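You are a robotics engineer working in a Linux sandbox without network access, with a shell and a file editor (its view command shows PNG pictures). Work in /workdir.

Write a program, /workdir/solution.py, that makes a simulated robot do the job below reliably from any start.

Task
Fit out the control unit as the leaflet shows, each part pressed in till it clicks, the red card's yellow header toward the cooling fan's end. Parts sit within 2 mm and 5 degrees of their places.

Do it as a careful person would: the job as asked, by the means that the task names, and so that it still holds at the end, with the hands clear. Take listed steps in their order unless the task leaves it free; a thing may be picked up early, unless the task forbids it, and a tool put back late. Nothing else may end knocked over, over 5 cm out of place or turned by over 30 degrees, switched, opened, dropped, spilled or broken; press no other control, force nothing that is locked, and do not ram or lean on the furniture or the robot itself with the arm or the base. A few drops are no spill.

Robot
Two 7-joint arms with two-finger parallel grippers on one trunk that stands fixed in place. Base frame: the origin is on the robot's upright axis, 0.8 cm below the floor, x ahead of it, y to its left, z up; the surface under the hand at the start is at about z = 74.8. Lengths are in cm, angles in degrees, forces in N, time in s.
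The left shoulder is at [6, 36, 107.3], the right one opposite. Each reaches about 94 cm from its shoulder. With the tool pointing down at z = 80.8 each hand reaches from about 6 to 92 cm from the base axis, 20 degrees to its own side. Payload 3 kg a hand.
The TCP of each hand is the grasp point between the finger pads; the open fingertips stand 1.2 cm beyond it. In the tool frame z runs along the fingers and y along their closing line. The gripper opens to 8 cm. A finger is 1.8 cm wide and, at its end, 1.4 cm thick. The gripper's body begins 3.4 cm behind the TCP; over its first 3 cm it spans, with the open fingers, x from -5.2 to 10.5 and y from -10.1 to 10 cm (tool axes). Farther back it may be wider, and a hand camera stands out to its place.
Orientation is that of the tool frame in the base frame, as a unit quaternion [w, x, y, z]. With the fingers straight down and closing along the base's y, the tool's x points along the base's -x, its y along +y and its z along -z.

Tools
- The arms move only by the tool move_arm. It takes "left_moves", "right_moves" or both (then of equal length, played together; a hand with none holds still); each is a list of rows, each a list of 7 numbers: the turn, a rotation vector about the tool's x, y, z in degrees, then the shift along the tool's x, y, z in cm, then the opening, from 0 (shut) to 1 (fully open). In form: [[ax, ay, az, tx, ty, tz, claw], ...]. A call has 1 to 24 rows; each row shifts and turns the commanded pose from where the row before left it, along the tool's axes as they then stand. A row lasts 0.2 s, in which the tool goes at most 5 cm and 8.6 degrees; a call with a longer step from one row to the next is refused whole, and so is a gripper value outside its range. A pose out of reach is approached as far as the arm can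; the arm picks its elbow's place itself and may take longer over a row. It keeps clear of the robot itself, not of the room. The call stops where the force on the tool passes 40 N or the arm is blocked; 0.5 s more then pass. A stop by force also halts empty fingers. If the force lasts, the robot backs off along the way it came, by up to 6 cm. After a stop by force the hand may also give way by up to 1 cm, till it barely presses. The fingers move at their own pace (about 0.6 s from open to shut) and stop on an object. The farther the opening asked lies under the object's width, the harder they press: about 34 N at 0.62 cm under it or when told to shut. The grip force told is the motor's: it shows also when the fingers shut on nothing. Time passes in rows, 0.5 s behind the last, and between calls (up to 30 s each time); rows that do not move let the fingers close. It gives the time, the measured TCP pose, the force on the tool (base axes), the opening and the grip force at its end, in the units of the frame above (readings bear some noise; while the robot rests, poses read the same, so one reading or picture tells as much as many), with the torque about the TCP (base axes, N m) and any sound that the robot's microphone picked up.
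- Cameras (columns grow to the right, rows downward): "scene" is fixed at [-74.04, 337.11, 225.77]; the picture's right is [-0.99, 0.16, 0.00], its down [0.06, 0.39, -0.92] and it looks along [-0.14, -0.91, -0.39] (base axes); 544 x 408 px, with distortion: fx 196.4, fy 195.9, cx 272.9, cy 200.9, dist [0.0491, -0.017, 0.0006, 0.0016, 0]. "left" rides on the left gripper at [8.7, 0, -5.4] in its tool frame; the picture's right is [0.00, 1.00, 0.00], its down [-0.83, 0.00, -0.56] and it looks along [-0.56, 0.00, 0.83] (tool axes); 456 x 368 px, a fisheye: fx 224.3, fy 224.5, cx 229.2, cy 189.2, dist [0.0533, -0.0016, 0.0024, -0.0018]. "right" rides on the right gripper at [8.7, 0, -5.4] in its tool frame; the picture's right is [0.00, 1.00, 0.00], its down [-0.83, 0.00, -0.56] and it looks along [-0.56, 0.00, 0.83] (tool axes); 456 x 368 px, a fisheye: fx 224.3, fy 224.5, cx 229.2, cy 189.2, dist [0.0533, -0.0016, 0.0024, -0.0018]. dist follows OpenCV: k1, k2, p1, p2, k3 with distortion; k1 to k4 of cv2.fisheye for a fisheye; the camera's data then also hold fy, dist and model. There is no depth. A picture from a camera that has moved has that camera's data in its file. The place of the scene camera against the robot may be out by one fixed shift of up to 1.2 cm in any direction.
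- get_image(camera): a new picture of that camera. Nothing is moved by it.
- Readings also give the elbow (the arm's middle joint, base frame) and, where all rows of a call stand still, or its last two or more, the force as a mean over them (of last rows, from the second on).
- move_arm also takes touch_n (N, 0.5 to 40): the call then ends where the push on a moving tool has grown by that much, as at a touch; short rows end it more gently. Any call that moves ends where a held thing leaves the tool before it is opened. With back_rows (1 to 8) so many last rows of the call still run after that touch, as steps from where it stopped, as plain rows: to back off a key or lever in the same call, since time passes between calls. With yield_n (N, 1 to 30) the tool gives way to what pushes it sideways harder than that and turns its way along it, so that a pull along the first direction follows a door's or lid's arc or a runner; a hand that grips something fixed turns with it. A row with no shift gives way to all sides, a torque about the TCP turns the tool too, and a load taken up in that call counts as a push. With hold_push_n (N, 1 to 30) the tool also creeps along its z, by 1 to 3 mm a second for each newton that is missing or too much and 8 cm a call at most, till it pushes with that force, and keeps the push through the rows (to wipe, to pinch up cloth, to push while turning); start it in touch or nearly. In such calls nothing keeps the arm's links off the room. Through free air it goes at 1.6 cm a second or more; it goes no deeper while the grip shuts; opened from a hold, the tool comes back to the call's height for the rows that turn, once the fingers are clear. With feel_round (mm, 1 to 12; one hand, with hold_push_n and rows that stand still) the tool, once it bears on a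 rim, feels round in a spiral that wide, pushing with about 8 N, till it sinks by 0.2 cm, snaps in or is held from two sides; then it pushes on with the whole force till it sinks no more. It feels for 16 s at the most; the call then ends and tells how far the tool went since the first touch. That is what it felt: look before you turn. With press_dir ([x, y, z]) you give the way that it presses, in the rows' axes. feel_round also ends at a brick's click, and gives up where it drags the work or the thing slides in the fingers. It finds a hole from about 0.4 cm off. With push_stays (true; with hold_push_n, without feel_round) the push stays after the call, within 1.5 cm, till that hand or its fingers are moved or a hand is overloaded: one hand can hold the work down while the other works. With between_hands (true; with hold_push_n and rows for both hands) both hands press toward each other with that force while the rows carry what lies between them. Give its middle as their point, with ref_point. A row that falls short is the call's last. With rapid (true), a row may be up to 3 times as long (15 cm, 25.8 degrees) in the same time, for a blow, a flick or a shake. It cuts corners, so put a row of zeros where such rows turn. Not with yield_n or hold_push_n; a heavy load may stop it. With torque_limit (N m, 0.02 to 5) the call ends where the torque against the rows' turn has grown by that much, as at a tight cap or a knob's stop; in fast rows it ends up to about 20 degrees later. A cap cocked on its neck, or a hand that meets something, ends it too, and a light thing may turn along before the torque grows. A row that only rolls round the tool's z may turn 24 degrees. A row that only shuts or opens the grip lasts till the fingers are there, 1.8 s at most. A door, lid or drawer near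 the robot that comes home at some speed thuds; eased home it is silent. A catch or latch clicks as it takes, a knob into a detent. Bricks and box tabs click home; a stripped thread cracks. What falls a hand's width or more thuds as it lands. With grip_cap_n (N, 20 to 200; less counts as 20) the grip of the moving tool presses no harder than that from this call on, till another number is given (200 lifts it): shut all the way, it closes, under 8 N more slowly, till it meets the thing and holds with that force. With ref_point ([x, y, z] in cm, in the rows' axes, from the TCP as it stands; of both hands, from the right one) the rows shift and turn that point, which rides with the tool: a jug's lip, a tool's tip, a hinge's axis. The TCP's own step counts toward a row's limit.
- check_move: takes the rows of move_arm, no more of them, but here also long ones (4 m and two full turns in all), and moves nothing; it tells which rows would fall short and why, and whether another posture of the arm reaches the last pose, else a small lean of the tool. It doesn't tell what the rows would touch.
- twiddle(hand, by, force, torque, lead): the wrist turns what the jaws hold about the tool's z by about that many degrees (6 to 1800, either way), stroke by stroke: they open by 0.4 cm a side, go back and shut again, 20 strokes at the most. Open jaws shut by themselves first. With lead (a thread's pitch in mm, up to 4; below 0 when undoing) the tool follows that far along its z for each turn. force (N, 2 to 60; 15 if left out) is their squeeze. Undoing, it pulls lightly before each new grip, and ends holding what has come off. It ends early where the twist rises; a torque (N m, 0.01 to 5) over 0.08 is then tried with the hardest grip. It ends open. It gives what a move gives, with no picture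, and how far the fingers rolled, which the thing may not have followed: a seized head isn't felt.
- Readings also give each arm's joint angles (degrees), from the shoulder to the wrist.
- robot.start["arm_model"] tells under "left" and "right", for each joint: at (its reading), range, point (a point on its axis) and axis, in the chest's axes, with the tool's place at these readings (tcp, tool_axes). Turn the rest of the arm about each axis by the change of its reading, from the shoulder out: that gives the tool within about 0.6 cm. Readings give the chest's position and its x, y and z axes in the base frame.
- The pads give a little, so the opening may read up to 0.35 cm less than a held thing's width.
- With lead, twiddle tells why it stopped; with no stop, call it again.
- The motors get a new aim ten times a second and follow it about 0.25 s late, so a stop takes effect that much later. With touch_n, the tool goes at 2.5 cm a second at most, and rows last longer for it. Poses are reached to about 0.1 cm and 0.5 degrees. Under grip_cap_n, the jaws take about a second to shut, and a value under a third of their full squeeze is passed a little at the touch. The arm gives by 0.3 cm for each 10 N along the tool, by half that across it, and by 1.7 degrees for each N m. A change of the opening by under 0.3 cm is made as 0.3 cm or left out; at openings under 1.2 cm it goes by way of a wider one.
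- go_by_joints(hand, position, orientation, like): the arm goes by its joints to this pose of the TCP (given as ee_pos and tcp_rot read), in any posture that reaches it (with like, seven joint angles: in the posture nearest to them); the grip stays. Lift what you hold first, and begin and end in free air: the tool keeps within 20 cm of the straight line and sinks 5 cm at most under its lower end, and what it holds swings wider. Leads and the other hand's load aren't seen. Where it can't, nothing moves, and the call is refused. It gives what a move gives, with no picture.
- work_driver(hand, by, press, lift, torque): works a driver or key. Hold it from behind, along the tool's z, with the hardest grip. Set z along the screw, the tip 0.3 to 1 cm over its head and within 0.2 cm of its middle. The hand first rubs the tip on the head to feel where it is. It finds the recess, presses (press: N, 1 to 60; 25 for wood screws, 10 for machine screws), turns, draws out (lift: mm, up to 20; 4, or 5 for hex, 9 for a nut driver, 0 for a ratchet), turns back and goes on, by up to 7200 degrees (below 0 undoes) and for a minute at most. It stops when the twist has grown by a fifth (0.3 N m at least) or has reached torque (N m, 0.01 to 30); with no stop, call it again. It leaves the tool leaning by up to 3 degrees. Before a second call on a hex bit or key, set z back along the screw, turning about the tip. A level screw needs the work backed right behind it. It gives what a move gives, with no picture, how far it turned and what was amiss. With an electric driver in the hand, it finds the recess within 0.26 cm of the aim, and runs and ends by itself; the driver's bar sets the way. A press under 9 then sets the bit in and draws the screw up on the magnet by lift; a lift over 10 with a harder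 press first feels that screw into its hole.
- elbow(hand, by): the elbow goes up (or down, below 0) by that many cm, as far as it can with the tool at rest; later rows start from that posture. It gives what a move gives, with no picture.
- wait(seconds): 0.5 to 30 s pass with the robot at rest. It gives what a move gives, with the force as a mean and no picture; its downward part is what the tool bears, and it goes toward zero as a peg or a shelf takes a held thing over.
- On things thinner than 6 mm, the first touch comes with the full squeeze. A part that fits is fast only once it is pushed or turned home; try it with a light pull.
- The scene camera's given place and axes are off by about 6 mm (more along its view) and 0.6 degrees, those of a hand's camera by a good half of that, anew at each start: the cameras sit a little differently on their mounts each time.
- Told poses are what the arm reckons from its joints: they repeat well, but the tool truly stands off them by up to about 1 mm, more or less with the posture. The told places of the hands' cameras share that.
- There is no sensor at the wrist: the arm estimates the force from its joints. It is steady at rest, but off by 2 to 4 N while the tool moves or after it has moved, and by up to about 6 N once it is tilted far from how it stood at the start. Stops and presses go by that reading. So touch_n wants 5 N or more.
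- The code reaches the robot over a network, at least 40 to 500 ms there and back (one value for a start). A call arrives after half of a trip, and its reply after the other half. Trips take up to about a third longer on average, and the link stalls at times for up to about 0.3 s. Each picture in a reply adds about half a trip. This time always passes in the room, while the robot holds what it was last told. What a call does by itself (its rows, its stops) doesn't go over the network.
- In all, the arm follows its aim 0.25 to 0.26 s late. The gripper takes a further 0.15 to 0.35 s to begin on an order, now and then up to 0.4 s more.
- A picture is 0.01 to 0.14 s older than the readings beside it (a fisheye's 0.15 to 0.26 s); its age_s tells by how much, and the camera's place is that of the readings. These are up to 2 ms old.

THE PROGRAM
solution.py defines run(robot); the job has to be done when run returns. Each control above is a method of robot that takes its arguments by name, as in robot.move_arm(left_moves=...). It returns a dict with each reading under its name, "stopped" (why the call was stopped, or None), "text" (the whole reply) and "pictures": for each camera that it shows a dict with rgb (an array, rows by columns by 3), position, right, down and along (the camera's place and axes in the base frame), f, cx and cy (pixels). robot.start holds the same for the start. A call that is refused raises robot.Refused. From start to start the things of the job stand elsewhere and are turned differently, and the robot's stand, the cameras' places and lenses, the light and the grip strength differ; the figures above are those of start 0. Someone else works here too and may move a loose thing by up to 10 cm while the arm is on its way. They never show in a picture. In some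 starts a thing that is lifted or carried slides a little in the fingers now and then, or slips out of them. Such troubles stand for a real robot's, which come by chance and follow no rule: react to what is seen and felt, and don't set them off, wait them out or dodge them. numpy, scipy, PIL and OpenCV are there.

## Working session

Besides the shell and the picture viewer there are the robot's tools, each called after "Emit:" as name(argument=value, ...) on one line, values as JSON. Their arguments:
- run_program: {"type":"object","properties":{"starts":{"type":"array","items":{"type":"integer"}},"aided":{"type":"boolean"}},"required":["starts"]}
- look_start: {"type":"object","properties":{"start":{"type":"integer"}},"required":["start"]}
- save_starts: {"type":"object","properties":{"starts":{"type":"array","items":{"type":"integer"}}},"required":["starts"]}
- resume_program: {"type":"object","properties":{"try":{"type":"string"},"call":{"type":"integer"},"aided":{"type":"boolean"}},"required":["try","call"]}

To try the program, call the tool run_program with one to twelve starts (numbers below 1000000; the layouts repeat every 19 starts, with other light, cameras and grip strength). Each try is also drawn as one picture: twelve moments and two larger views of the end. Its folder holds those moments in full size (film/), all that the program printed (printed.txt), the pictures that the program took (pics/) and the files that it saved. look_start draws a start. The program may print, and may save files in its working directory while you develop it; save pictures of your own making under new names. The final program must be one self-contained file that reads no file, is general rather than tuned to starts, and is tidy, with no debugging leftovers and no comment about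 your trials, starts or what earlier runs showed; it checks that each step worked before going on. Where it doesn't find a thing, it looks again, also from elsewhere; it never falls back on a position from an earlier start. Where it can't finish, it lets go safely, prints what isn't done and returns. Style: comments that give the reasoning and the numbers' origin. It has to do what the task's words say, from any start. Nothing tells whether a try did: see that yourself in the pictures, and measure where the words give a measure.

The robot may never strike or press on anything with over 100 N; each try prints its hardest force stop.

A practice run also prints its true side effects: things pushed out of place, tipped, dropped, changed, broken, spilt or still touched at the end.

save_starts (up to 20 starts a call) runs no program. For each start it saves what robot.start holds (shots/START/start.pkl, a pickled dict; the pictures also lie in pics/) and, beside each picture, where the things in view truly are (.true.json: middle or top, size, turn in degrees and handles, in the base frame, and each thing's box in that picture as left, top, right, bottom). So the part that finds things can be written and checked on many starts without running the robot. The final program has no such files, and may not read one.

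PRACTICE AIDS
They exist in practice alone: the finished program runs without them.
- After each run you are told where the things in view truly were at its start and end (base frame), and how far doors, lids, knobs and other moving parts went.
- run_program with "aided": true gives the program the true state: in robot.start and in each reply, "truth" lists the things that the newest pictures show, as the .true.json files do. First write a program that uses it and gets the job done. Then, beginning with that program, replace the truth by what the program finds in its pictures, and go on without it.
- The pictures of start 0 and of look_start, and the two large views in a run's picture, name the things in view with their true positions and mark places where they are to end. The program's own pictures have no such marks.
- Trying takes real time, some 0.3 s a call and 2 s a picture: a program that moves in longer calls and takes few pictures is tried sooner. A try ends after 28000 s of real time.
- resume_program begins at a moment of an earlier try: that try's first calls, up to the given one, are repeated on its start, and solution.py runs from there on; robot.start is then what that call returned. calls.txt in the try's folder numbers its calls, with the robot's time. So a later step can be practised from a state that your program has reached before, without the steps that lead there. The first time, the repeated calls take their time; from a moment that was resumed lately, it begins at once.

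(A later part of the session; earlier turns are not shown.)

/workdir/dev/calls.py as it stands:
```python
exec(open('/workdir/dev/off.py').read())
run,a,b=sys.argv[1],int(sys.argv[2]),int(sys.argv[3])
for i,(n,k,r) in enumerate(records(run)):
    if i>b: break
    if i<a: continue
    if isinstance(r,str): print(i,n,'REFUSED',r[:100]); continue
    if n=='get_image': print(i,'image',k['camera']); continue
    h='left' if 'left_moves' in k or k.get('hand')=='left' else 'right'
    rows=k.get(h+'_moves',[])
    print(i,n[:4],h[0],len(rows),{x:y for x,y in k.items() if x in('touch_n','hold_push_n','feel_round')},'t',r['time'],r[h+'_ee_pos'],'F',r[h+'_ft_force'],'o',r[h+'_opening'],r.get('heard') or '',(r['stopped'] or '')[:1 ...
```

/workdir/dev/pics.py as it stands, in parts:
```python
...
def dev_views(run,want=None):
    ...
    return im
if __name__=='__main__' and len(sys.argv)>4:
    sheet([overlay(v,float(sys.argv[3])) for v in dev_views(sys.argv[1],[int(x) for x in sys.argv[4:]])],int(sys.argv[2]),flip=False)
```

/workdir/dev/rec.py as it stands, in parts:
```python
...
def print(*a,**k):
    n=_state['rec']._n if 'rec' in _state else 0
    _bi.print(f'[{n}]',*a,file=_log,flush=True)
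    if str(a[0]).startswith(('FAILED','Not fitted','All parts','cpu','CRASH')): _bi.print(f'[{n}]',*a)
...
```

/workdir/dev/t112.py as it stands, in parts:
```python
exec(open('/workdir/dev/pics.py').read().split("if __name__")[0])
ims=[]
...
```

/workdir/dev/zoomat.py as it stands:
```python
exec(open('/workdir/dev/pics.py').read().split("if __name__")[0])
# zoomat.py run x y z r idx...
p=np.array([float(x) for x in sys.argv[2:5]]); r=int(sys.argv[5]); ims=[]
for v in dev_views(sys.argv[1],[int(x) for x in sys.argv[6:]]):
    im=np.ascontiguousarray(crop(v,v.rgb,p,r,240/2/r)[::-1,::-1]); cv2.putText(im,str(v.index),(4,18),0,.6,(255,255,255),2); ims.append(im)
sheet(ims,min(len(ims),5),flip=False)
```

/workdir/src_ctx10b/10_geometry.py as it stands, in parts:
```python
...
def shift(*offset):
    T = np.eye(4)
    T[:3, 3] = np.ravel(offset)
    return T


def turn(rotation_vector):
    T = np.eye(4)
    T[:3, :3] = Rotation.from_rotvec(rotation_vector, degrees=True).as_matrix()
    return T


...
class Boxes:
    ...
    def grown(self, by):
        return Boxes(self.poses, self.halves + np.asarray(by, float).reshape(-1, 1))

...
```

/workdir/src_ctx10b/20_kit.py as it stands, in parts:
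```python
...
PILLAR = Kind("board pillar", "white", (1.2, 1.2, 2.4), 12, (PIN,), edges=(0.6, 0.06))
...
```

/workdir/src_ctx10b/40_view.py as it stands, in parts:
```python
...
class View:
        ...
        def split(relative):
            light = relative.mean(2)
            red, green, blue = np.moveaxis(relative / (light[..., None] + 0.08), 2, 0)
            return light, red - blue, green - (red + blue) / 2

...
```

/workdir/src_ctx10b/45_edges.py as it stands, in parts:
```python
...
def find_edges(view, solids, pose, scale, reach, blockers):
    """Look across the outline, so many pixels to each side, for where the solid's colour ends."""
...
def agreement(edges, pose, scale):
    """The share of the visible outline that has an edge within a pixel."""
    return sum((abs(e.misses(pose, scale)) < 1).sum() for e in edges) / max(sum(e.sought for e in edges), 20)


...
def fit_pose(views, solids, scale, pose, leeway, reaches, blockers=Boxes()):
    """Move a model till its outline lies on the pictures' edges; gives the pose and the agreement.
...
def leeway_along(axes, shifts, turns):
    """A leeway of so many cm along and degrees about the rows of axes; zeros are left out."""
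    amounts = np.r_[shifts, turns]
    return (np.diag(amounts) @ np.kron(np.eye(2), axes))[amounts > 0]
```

View /workdir/view/a.png

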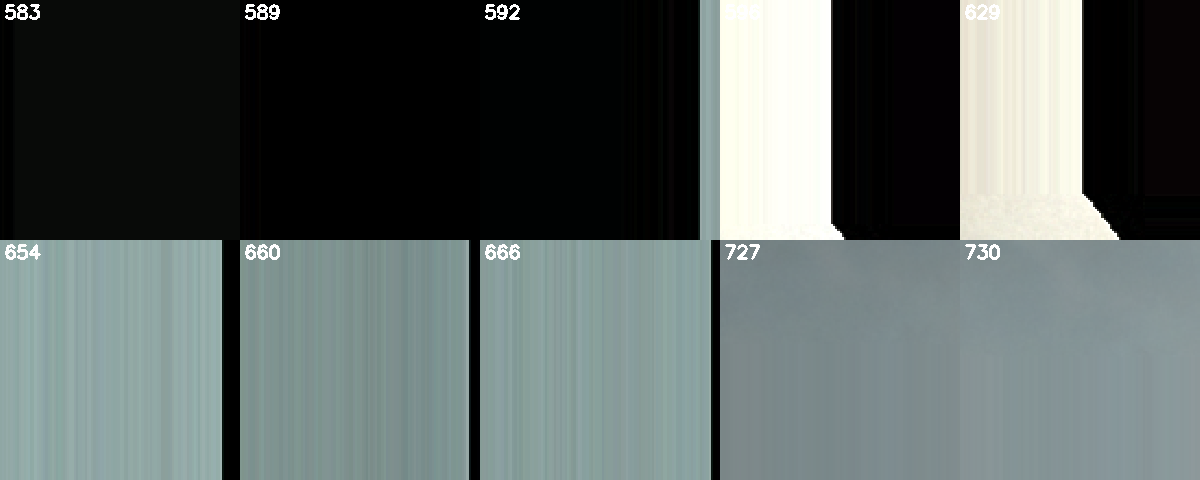

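```bash
cd /workdir && I=$(python3 dev/calls.py 039_start231 411 426 | grep image | cut -d' ' -f1 | tr '\n' ' '); echo $I; python3 dev/zoomat.py 039_start231 58.1 -17 74.1 50 $I
```

```text
415 418 421 426
```

View /workdir/view/a.png

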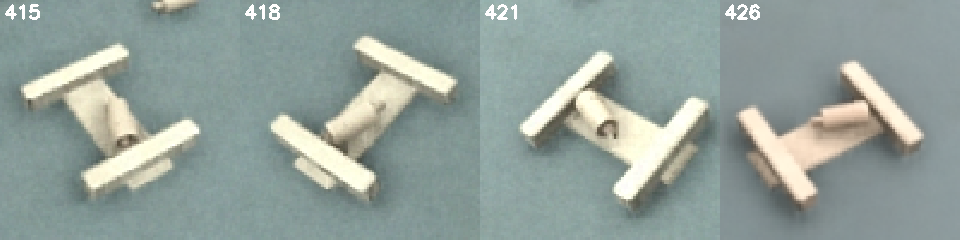

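```bash
cd /workdir; cat > dev/t113.py <<'E'
exec(open('/workdir/dev/pics.py').read().split("if __name__")[0])
views=list(dev_views(sys.argv[1],[int(x) for x in sys.argv[2:]])); scene=views[0].scene
strip=scene.rest.poses[0]; s=scene.scale
solids=[replace(x,colour='pale') for x in PILLAR.solids]
blk=scene.rest.grown(-0.2)
t=time.time()
poses=[strip@shift(s*np.array([x,y,0.75]))@turn(Z*yaw)@turn(-Y*90) for x,y,yaw in itertools.product(np.arange(-1.8,1.9,.45),np.arange(-1.2,1.3,.4),range(0,180,20))]
sc=np.array([agreement([find_edges(v,solids[:1],p,s,2,blk) for v in views],p,s) for p in poses]); print(time.time()-t)
for i in np.argsort(-sc)[:10]:
    out=[]
    for p in (poses[i],poses[i]@turn(X*180)):
        q,a=fit_pose(views,solids,s,p,leeway_along(p[:3,:3],(.4,.4,.1),(0,0,12)),(3,2),blk); out.append((round(a,2),np.round(q[:3,3],1).tolist(),round(np.degrees(np.arctan2(q[1,2],q[0,2])))))
    print(round(sc[i],2),out)
E
python3 dev/t113.py 039_start231 415 418 421 426 | sed 's/np.float64//g'
```

```text
4.323316335678101
0.33 [((0.4), [58.2, -17.5, 74.0], -119), ((0.36), [58.2, -17.5, 74.1], 57)]
0.31 [((0.43), [57.8, -18.1, 74.2], -106), ((0.43), [57.8, -18.0, 74.2], 73)]
0.31 [((0.34), [57.9, -17.2, 74.2], 84), ((0.34), [57.9, -17.3, 74.2], -94)]
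0.29 [((0.4), [58.1, -17.4, 74.0], -119), ((0.35), [58.0, -17.4, 73.9], 55)]
0.26 [((0.31), [58.2, -17.5, 74.0], -130), ((0.31), [58.2, -17.5, 74.1], 50)]
0.26 [((0.37), [58.0, -17.4, 74.2], -106), ((0.41), [58.0, -17.3, 74.2], 76)]
0.25 [((0.25), [57.6, -18.1, 74.1], -128), ((0.3), [57.6, -18.0, 74.2], 54)]
0.25 [((0.2), [57.4, -17.2, 74.0], 162), ((0.28), [57.6, -17.2, 74.0], -14)]
0.24 [((0.35), [58.1, -17.3, 74.1], 76), ((0.35), [58.2, -17.4, 74.1], -96)]
0.24 [((0.27), [57.4, -17.3, 74.1], 127), ((0.22), [57.4, -17.2, 74.0], -52)]
```

```bash
cd /workdir && ls && wc -l src/* && ls runs 2>/dev/null | tail -20
```

```text
dev
pics
runs
shots
sim
solution.py
src
src_ctx10
src_ctx10b
src_ctx4
src_ctx5
src_ctx6
src_ctx7
src_ctx8
src_ctx9
start0
view
   168 src/10_geometry.py
   135 src/20_kit.py
   232 src/30_arm.py
   120 src/40_view.py
   152 src/45_edges.py
   137 src/50_bench.py
   150 src/55_things.py
    61 src/57_marks.py
   117 src/60_scene.py
   139 src/70_travel.py
   151 src/75_look.py
   122 src/77_fallen.py
   320 src/80_plan.py
   190 src/85_handle.py
   192 src/90_job.py
  2386 total
034_start218
034_start219
034_start220
034_start221
035_start221
036_start222
036_start223
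036_start224
036_start225
036_start226
036_start227
036_start228
037_start224
038_start223
039_start210
039_start229
039_start230
039_start231
039_start232
039_start233
```

```bash
cd /workdir && cat src/90_job.py
```

```text
# -------------------------------------------------------------------- the job

SETBACKS = Trouble, ValueError, IndexError, cv2.error  # the last three come of pictures that leave a fit with no data


class Job:
    """Takes each part to its seat, one step at a time, and starts afresh from any step that goes wrong."""

    def __init__(self, robot):
        self.scene = Scene()
        self.body = Body(robot, self.scene)
        self.surveys = self.searches = 0
        self.tried = []      # where the present part was looked at
        self.ruled_out = []  # where it seemed to be, but was not
        self.fell = None     # where it last slipped

    def holder(self):
        """The arm that has a part in its fingers, if any."""
        for arm in self.body.arms:
            arm.check_load()
        return next((arm for arm in self.body.arms if arm.load), None)

    def tries(self, thing):
        return sum(np.linalg.norm(thing.pose[:2, 3] - spot) < 2 for spot in self.tried)

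    def find(self, kind):
        """A part of this kind, examined, or None. Of several, those not tried yet come first, then the likeliest."""
        def doubt(thing):
            at_edge = self.scene.inset([thing.pose[:3, 3]])[0] < 1.5  # it may be a bit of the floor
            return thing.misfits[kind] + at_edge + self.tries(thing)

        for _ in range(4):
            candidates = [thing for thing in self.scene.things if thing.kind is kind and self.tries(thing) < 3]
            if not candidates:
                break
            likeliest = min(candidates, key=doubt)
            self.tried.append(likeliest.pose[:2, 3])
            thing = examine(self.body, likeliest)
            if thing:
                return thing
        return None

    def carry_on(self, arm, seat=None):
        """Bring the part in this hand a step nearer to its seat or, without one, to a free spot on the bench."""
        route = Planner(self.body, arm.load, seat, arm).route()
        if not route:
            raise Trouble(f"there is nowhere to put the {arm.load.kind.name}")
        print("   route", route.first.arm.side, route.last.arm.side, route.to_seat, round(route.cost, 1), self.body.link.reply["time"])  # DEV
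        if route.meeting is not None:
            hand_over(self.body, route)
        elif route.to_seat:
            insert(self.body, route.last, seat)
        else:
            put_down(self.body, route.last)
            self.tried = []

    def empty_hands(self):
        for _ in range(6):
            if not self.holder():
                return
            self.carry_on(self.holder())
        raise Trouble("no spot on the bench is free")

    def take_up(self, thing, seat=None):
        """Pick a part up for its seat or else move it to a free spot; tells whether a hand could get at it."""
        route = thing and Planner(self.body, thing, seat).route()
        if route:
            pick(self.body, route.first, thing)
            if not route.to_seat and route.meeting is None:
                self.empty_hands()
        return bool(route)

    def fetch(self, thing, seat=None):
        """Take a part up or, if it is hemmed in, move a neighbour of it away."""
        if not self.take_up(thing, seat):
            near = {t: distance(t.pose, thing.pose)[0] for t in self.scene.things if t.kind and t is not thing}
            if not any(self.take_up(examine(self.body, t)) for t in sorted(near, key=near.get) if near[t] < 8):
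                raise Trouble(f"no hand can get at the {thing.kind.name}")

    def clear_round(self, seat):
        """Move away the parts that lie so near the board that no hand could take them once this seat is filled."""
        scene = self.scene
        # The margin covers the error of a place that was only seen from afar.
        added = boxes_of(seat.kind.solids, scene.scale).at(scene.board @ seated_pose(seat, scene.scale)).grown(0.4)
        wanted = [s.kind for s in SEATS if s not in scene.fitted and s != seat]

        def hemmed_in(thing):
            planner = Planner(self.body, thing)
            planner.obstacles += added
            poses = [thing.pose] if thing.views else lookalike_poses(thing.kind, thing.pose)
            return not all(planner.holds(planner.grasps, [pose]) for pose in poses)

        near = [t for t in scene.things if t.kind in wanted and t.boxes.at(t.pose).gap(added, 12) < 12]
        for thing in list(filter(hemmed_in, near)):
            thing = examine(self.body, thing)
            if thing and hemmed_in(thing):
                self.take_up(thing)

    def retrieve(self, kind):
        """Look for a part that has just fallen. Unless it lies in the open, bring it there."""
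        centre = np.r_[self.fell[:2], self.scene.height + 2]
        known = [thing.pose for thing in self.scene.things if thing.kind is kind]
        views = look_round(self.body, kind, centre, 4, far=True)
        self.scene.note(views)
        seen = any(t.kind is kind and all(distance(t.pose, pose)[0] > 1.5 for pose in known) for t in self.scene.things)
        # Much is white here, so what newly passes for a pillar need not be the one that fell.
        if thing := (kind is PILLAR or not seen) and locate(self.body, kind, centre, views, self.ruled_out):
            self.fetch(thing)
        elif not seen:
            self.take_stock()

    def search(self, kind):
        """Look for a part that cannot be had in the usual way, each time round another likely place."""
        scene = self.scene
        places = [self.fell] if self.fell is not None else []
        places += [t.pose[:3, 3] for t in scene.things if t.kind in (kind, None) and kind in t.misfits]
        places += list(place(scene.board, [(-10, 0, 0), (10, 0, 0)]))
        centre = np.r_[places[self.searches % len(places)][:2], scene.height + 2]
        self.searches += 1
        views = look_round(self.body, kind, centre, 4, far=True)
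        scene.things = [thing for thing in scene.things if thing.kind is not kind]
        thing = locate(self.body, kind, centre, views, self.ruled_out)
        if not thing:
            raise Trouble(f"no {kind.name} is in sight")
        self.fetch(thing)

    def take_stock(self):
        """Put down what is held and look the whole bench over, each time from other places."""
        self.empty_hands()
        self.surveys += 1
        survey(self.body, (-4, 0, 4)[self.surveys % 3])

    def advance(self, seat):
        """Take steps toward filling this seat till it is filled or something goes wrong."""
        surveys = self.surveys
        for _ in range(12):
            if seat in self.scene.fitted:
                return
            if self.holder():
                self.carry_on(self.holder(), seat)
            elif thing := self.find(seat.kind):
                self.fetch(thing, seat)
            elif surveys == self.surveys:
                self.take_stock()
            else:
                self.search(seat.kind)

    def fill(self, seat):
        """Get a part into this seat; tells whether that was done."""
        self.tried, self.ruled_out, self.fell, self.searches = [], [], None, 0
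        for arm in self.body.arms:
            arm.kinematics.missed.clear()
        recover = None if self.scene.calibrated else self.take_stock
        for attempt in range(10):
            try:
                if recover:
                    recover()
                if attempt < 4:  # after that, the part that is due matters more
                    self.clear_round(seat)
                self.advance(seat)
            except Slip as slip:
                print(f"Looking for it: {slip}.")
                self.fell, recover = slip.point, partial(self.retrieve, slip.kind)
            except SETBACKS as trouble:
                print(f"Looking again: {trouble}.")
                recover = self.take_stock
            if seat in self.scene.fitted:
                return True
        return False

    def finish(self):
        """Let go safely and take the hands away."""
        for step in (self.empty_hands, *(partial(self.body.park, arm) for arm in self.body.arms)):
            try:
                step()
            except SETBACKS as trouble:
                print(f"At the end: {trouble}.")


def run(robot):
    job, missing = Job(robot), []
    for seat in SEATS:
        # One lost part need not hold up the rest, but the card needs all its pillars.
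        hopeless = sum(kind is not CARD for kind in missing) > 1 or (seat.kind is CARD and PILLAR in missing)
        if not hopeless and job.fill(seat):
            print(f"The {seat.kind.name} is in.")
        else:
            missing.append(seat.kind)
    job.finish()
    print("Not fitted: " + ", ".join(kind.name for kind in missing) if missing else "All parts are fitted.")
```

```bash
cd /workdir && cat src/75_look.py src/77_fallen.py
```

```text
# -------------------------------------------------------------------- looking

def overview(body, offset):
    """Eight pictures that cover the bench, from 38 cm above it, where the hands clear all that stands there."""
    views = []
    for x, tilt, y in ((44, 18, 14), (44, 18, -14), (58, 25, -14), (58, 25, 14)):
        goals = {arm: tool_for_camera((x - offset, y + offset + 28 * arm.sign, 112), tilt, 0) for arm in body.arms}
        if views:
            move_together(goals)
        else:
            for arm in body.arms:
                body.travel(arm, goals[arm], meeting=True, opening=8)
        views += [arm.look() for arm in body.arms]
    return views


def tour_of_board(body, arm):
    """Six pictures of the board with the hand turned as differently as can be, to calibrate its camera."""
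    centre = body.scene.board[:3, 3]
    poses = np.array([tool_for_camera(centre + 23 * place(turn(Z * heading) @ turn(-Y * (tilt - 10)), Z), tilt, heading)
                      for heading in range(0, 360, 20) for tilt in (4, 20, 36, 52)])
    cost = body.effort(arm, poses)
    poses, cost = poses[np.isfinite(cost)], cost[np.isfinite(cost)]
    if not len(poses):
        return []
    chosen = [poses[cost.argmin()]]
    for _ in range(5):
        # A tilt tells as much as a turn about the vertical that is twice as large.
        novelty = [min(np.linalg.norm((pose - c)[:3, :3] * [[1], [1], [2]]) for c in chosen) for pose in poses]
        chosen.append(poses[np.argmax(novelty - 0.05 * cost)])
    rolls = arm.kinematics.solve(np.array(chosen))[0][:, 6]
    views = []
    for i in np.argsort(rolls * np.sign(rolls.mean() - arm.joints[6])):
        body.travel(arm, chosen[i])
        views.append(arm.look())
    return views


def survey(body, offset):
    """Find the board, the bench and all that is on it. The first survey also calibrates the cameras."""
    scene = body.scene
    views = overview(body, offset)
    if not scene.calibrated:
        for arm in body.arms:
            learn_palette(arm, views)
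    board, scale = spot_board(views, scene.board[2, 3], [scene.scale] if scene.calibrated else SCALES)
    if scene.calibrated:
        level = leeway_along(np.eye(3), (1, 1, 0), (0, 0, 3))
        scene.board, agreed = fit_pose(nearest_views(views, board[:3, 3]), LANDMARKS, scale, board, level, (6, 4, 2),
                                       scene.fitted_boxes().at(board))
    else:
        scene.board, scene.scale, _ = calibrate(views, board, scale, (6, 5, 4, 3))
        scene.map_bench(views)
        close = [view for arm in body.arms for view in tour_of_board(body, arm)]
        scene.board, scene.scale, agreed = calibrate(views + close, scene.board, scene.scale, (6, 4, 3, 2, 2))
        print("   calibrated", round(agreed, 2), round(scene.scale, 3))  # DEV
    if agreed <= 0.4:
        raise Trouble("the pictures do not agree on the board's place")
    scene.calibrated, scene.things = True, [thing for thing in scene.things if thing.kind]
    scene.map_bench(views)
    scene.note(views)


def viewpoints(centre, far):
    """Tool poses that show a point from all round, 41 degrees off the vertical, and a cost for the other distance."""
    ways = list(itertools.product((False, True), range(0, 360, 30), ((0, 22), (0, 37), (0, 54), (30, 54), (-30, 54))))
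    poses = [tool_for_camera(centre + (1.4 if farther else 1) * place(turn(Z * bearing), (12.5, 0, 14.5)),
                             tilt, bearing + 180 + aside) for farther, bearing, (aside, tilt) in ways]
    return np.array(poses), np.array([2.4 * (way[0] != far) for way in ways])


def next_look(body, thing, views, unseen=(), far=False):
    """A picture of the thing from a new side, facing the most of these poses' marks; None if no hand gets near."""
    scene, centre = body.scene, thing.pose[:3, 3]
    poses, cost = viewpoints(centre, far or thing.kind is CARD)
    blockers = scene.obstacles(but=thing)
    corners = np.vstack([place(thing.pose, solid.vertices(scene.scale)) for solid in thing.kind.solids]) + 0.1 * Z
    for i, eye in enumerate((poses @ CAMERA)[:, :3, 3]):
        hidden = blockers.grown(0.1).hide(eye, corners)
        cost[i] += 2.5 * hidden.any() + 3 * hidden.mean()
        cost[i] -= 3 * min(2, sum(any(facing_marks(thing.kind, pose, scene.scale, eye)) for pose in unseen))
        for view in views:
            cost[i] += np.interp(unit(eye - centre) @ unit(view.eye - centre), (0.6, 0.95, 1), (0, 3, 12))
    # The hand on the thing's side is the first choice, as it does not send the other away.
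    costs = np.array([cost + body.effort(arm, poses) - np.clip(arm.sign * centre[1] / 15, -1.5, 1.5)
                      for arm in body.arms])
    which, best = np.unravel_index(costs.argmin(), costs.shape)
    if np.isinf(costs.min()):
        return None
    body.travel(body.arms[which], poses[best], opening=8)
    return body.arms[which].look()


def look_round(body, kind, centre, count, far=False):
    """Pictures from all round a place where a part of this kind may be."""
    views = []
    for _ in range(count):
        views.append(next_look(body, Thing(kind, shift(centre), Boxes(), {}), views, far=far))
        if not views[-1]:
            raise Trouble(f"no hand gets near enough to see the {kind.name}")
    return views


def refit(scene, thing, views, reaches):
    """Fit a lying thing's pose to the pictures' edges; gives the pose and the agreement."""
    lifted = thing.kind is CARD
    leeway = leeway_along(thing.pose[:3, :3], (0.5, 0.5, 0.3 * lifted), (4 * lifted, 4 * lifted, 6))
    return fit_pose(views, thing.kind.outlined, scene.scale, thing.pose, leeway, reaches, scene.obstacles(but=thing))


def top_evidence(scene, thing, views):
    """For each of the thing's lookalike poses, the mean strength of its marks; NaN if no picture could show them."""
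    blockers, table = scene.obstacles(but=thing), []
    for view in views:
        own = refit(scene, thing, [view], (4, 2))[0]  # the print is too small to be hit with another picture's error
        table.append([mark_strengths(thing.kind, pose, scene.scale, view, blockers)
                      for pose in lookalike_poses(thing.kind, own)])
    return np.array([np.mean(sum(column, []) or np.nan) for column in zip(*table)])


def examine(body, thing):
    """Look closely at a thing till it is clear how it lies and which end is its top; None if it is not that part."""
    scene, kind, views = body.scene, thing.kind, []
    unseen = lookalike_poses(kind, thing.pose)
    faint = 0.6 * telling_strength(kind)  # what an end that cannot be seen counts for: just more than a blank one
    while len(views) < 5:
        views.append(next_look(body, thing, views, unseen))
        if not views[-1]:
            return None
        scene.note(views)
        same = [t for t in scene.things if t.kind is kind and np.linalg.norm(t.pose[:2, 3] - thing.pose[:2, 3]) < 1.5]
        if not same:
            return None
        thing = same[0]
        thing.pose, agreed = refit(scene, thing, views, (4, 2))
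        if agreed < 0.25 and len(views) > 1:  # even a pillar's faint outline gives 0.6
            return None
        poses, strengths = lookalike_poses(kind, thing.pose), top_evidence(scene, thing, views)
        best = np.argmax(np.nan_to_num(strengths, nan=faint))
        print("   examine", kind.name, np.round(strengths, 2), round(thing.misfits[kind], 2), round(agreed, 2))  # DEV
        clear = strengths[best] > telling_strength(kind) or len(poses) == 1
        unseen = [pose for pose, strength in zip(poses, strengths) if np.isnan(strength) and not clear]
        thing.pose, thing.views = poses[best], views
        thing.top_known = clear or len(unseen) == 1 or strengths[best] > faint
        if clear and len(views) > 1:  # from one side alone, a part that stands can look like one that lies
            return thing
    if kind is CARD:
        thing.pose, thing.top_known = card_on_right_face(thing.pose, scene.scale, views), False
    return thing


# ------------------------------------------------------- finding a fallen part
# A fallen part may lie aslant, on the board or against something of its own colour, where its outline does not
# stand free. It is where all pictures show its colour and no known thing accounts for that.

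def presence(scene, kind, views, points):
    """For each point of a lattice: 1 if all pictures put an unknown thing of the part's colour there, else less."""
    family = kind.outlined[0].family
    hole = 3.6 if kind is CARD else 1.6 if kind is FAN else 0.6  # the can, the hub, print and wire entries
    shown = []
    for view in views:
        size = hole * view.focal[0] / np.linalg.norm(points.mean((0, 1, 2)) - view.eye)
        image = cv2.morphologyEx(view.likeness("bright green" if kind.ways else family), cv2.MORPH_CLOSE, disc(size))
        if kind is FAN:  # a dark gap between black things is no hub
            image = np.where(view.tints[0] > 0.6, image, view.likeness(family))
        shown.append(np.clip((view.sample(image, view.pixels(points)) - 0.35) / 0.2, -1, 1))
    likely = (np.sum(np.array(shown) > 0, 0) >= 2) & (points[..., 2] > scene.height) & (scene.top[cells_of(points)] > 0)
    known = scene.unit_boxes() + scene.clutter + scene.loose_boxes(parts_only=True)
    alike, pale = scene.coloured(family).grown(0.12), scene.coloured("white").grown(0.12)
    votes, inner = np.full(likely.shape, -0.5), cv2.erode(scene.top, disc(3))
    for chunk in np.array_split(np.argwhere(likely), 1 + likely.sum() // 4000):
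        cells = tuple(chunk.T)
        here, total = points[cells], 0
        for view, vote in zip(views, (s[cells] for s in shown)):
            behind = view.on_level(view.pixels(here), scene.height)
            explained = (inner[cells_of(behind)] == 0) | alike.hide(view.eye, behind)
            if kind is FAN:  # on the black heat sink, its pale hub gives it away
                behind_pale = pale.hide(view.eye, here - 0.5 * unit(view.eye - here))
                explained &= (view.sample(view.tints[0], view.pixels(here)) < 0.8) | behind_pale
            total += view.sees(here, known) * np.where(vote > 0, vote * ~explained, 2 * vote)
        votes[cells] = np.where(known.contain(here), -0.3, np.maximum(total / len(views), -0.5))
    return votes


def guesses(kind, scale, points, votes):
    """Poses of a part that the votes bear out."""
    def climb(poses, probes, tilt=0, enough=0.2):
        """Improve poses by ever smaller random steps till these points of the part get the most votes; best first."""
        def score(poses):
            spots = probes @ poses[:, :3, :3].transpose(0, 2, 1) + poses[:, None, :3, 3] - points[0, 0, 0]
            cells = np.moveaxis(spots, -1, 0) / np.ptp(points[:2, 0, 0, 0])
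            return map_coordinates(votes, cells, order=1, cval=-0.5).mean(1)

        poses, scores = np.array(poses), score(np.array(poses))
        for size in np.geomspace(1, 0.1, 120):
            steps = RANDOM.normal(0, size, (len(poses), 6)) * (0.3, 0.3, 0.3, tilt, tilt, 9)
            trials = poses.copy()
            trials[:, :3, 3] += steps[:, :3]
            trials[:, :3, :3] = Rotation.from_rotvec(steps[:, 3:], degrees=True).as_matrix() @ poses[:, :3, :3]
            tried = score(trials)
            poses[tried > scores], scores = trials[tried > scores], np.maximum(tried, scores)
        return poses[np.argsort(-scores)][:np.sum(scores > enough)]

    solid, cube = kind.outlined[0], lattice(0, (0.85,) * 3, 0.425).reshape(-1, 3)
    inner = scale * (cube[np.hypot(*cube.T[:2]) < (1 if kind is PILLAR else 2)] * solid.size / 2 + solid.middle)
    middle = shift(np.average(points.reshape(-1, 3), 0, np.maximum(gaussian_filter(votes, 1), 1e-3).ravel() ** 4))
    on_face = [np.eye(4)] if kind is CARD else [np.eye(4), turn(X * 90), turn(Y * 90)]
    headings = np.array([turn(Z * yaw) for yaw in range(0, 360, 8)])
    seeds = [middle @ turn(RANDOM.normal(0, 15, 3)) @ heading @ way for way in on_face for heading in headings]
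    yield from climb(seeds, inner, 9)[:24:2]
    if kind.ways:  # often only a terminal block's upper side is brighter than the board
        for way in on_face + [turn(axis * 45) @ way for axis, way in zip((Y, X, X), on_face)]:
            upper = inner[np.trunc(cube / 0.8) @ way[2, :3] > 0.5] + 0.15 * way[2, :3]
            yield from climb(middle @ headings @ way @ shift(-upper.mean(0)), upper, enough=0.05)[:36:4]
    if kind is FAN:  # on the heat sink, its hub is the highest spot with many votes
        hub, rank = HUB.shrunk(0.25).vertices(scale), gaussian_filter(votes, 1) + 0.08 * points[..., 2]
        for pose in climb([shift(points.reshape(-1, 3)[rank.argmax()] - hub.mean(0))], hub):
            yield from pose @ headings[:12]


def best_fit(scene, kind, views, poses):
    """Of these rough poses, the one that fits the pictures' edges best where nothing else is, and its agreement."""
    leeway, obstacles = leeway_along(np.eye(3), (0.3,) * 3, (10,) * 3), scene.obstacles()
    fits = []
    for pose in poses:
        up, size = np.trunc(pose[2, :3] / 0.95), np.array(kind.size) - kind.edges[1]
        lit = [Solid("bright green", up * size / 2, (1 - abs(up)) * size)] if kind.ways and up.any() else []
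        fits.append(fit_pose(views, [*kind.outlined, *lit], scene.scale, pose, leeway, (5, 3, 2), obstacles))
    bulk = boxes_of(kind.outlined[:1], scene.scale)
    taken = obstacles[:1] + scene.fitted_boxes().at(scene.board) + scene.loose_boxes(parts_only=True)
    return max((fit for fit in fits if bulk.at(fit[0]).gap(taken) > -0.75), key=lambda fit: fit[1], default=(None, 0))


def identify(body, kind, spot):
    """The part of this kind that lies, in any way, at this spot; None unless pictures from all round bear that out."""
    scene = body.scene
    views = look_round(body, kind, spot, 5)
    reach = max(kind.outlined[0].size) + 1
    points = lattice(spot, (reach, reach, 0.7 * reach), reach / 24)
    scene.things = [t for t in scene.things if t.kind or not t.boxes.grown(0.5).at(t.pose).contain(spot)]
    votes = presence(scene, kind, views, points)
    pose, agreed = best_fit(scene, kind, views, guesses(kind, scene.scale, points, votes))
    if agreed <= 0.4:
        return None
    if kind is PILLAR:  # of all its turns about its axis, the one in which the usual grasps come from above
        pose = frame(Z + 0.01 * X, pose[:3, 2], pose[:3, 3])
    if kind is CARD:
        pose = card_on_right_face(pose, scene.scale, views)
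    print("   located", np.round(pose[:3, 3], 2), np.round(pose[2, :3], 2), round(agreed, 2))  # DEV
    return Thing(kind, pose, boxes_of(kind.solids, scene.scale), {kind: 0.0}, views)


def locate(body, kind, centre, views, ruled_out):
    """A part of this kind in these pictures from all round a place, or None. Spots that prove wrong are ruled out."""
    scene = body.scene
    points = lattice((*centre[:2], scene.height + 4), (20, 20, 3.8), 0.4)
    votes = gaussian_filter(presence(scene, kind, views, points), 0.7)
    votes *= np.interp(points[..., 2] - scene.height, (3, 8), (1, 0.5))  # it seldom stays on top of something
    votes *= np.interp(np.linalg.norm((points - centre)[..., :2], axis=-1), (2, 10), (1, 0.7))  # or gets far
    for _ in range(2):
        for wrong in ruled_out:
            votes[np.linalg.norm(points - wrong, axis=-1) < 2.5] *= 0.3
        spot = points[np.unravel_index(votes.argmax(), votes.shape)]
        print("   locate", kind.name, np.round(spot, 1), round(votes.max(), 2))  # DEV
        if votes.max() < 0.05:
            break
        if thing := identify(body, kind, spot):
            scene.things.append(thing)
            return thing
        ruled_out.append(spot)
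    return None
```

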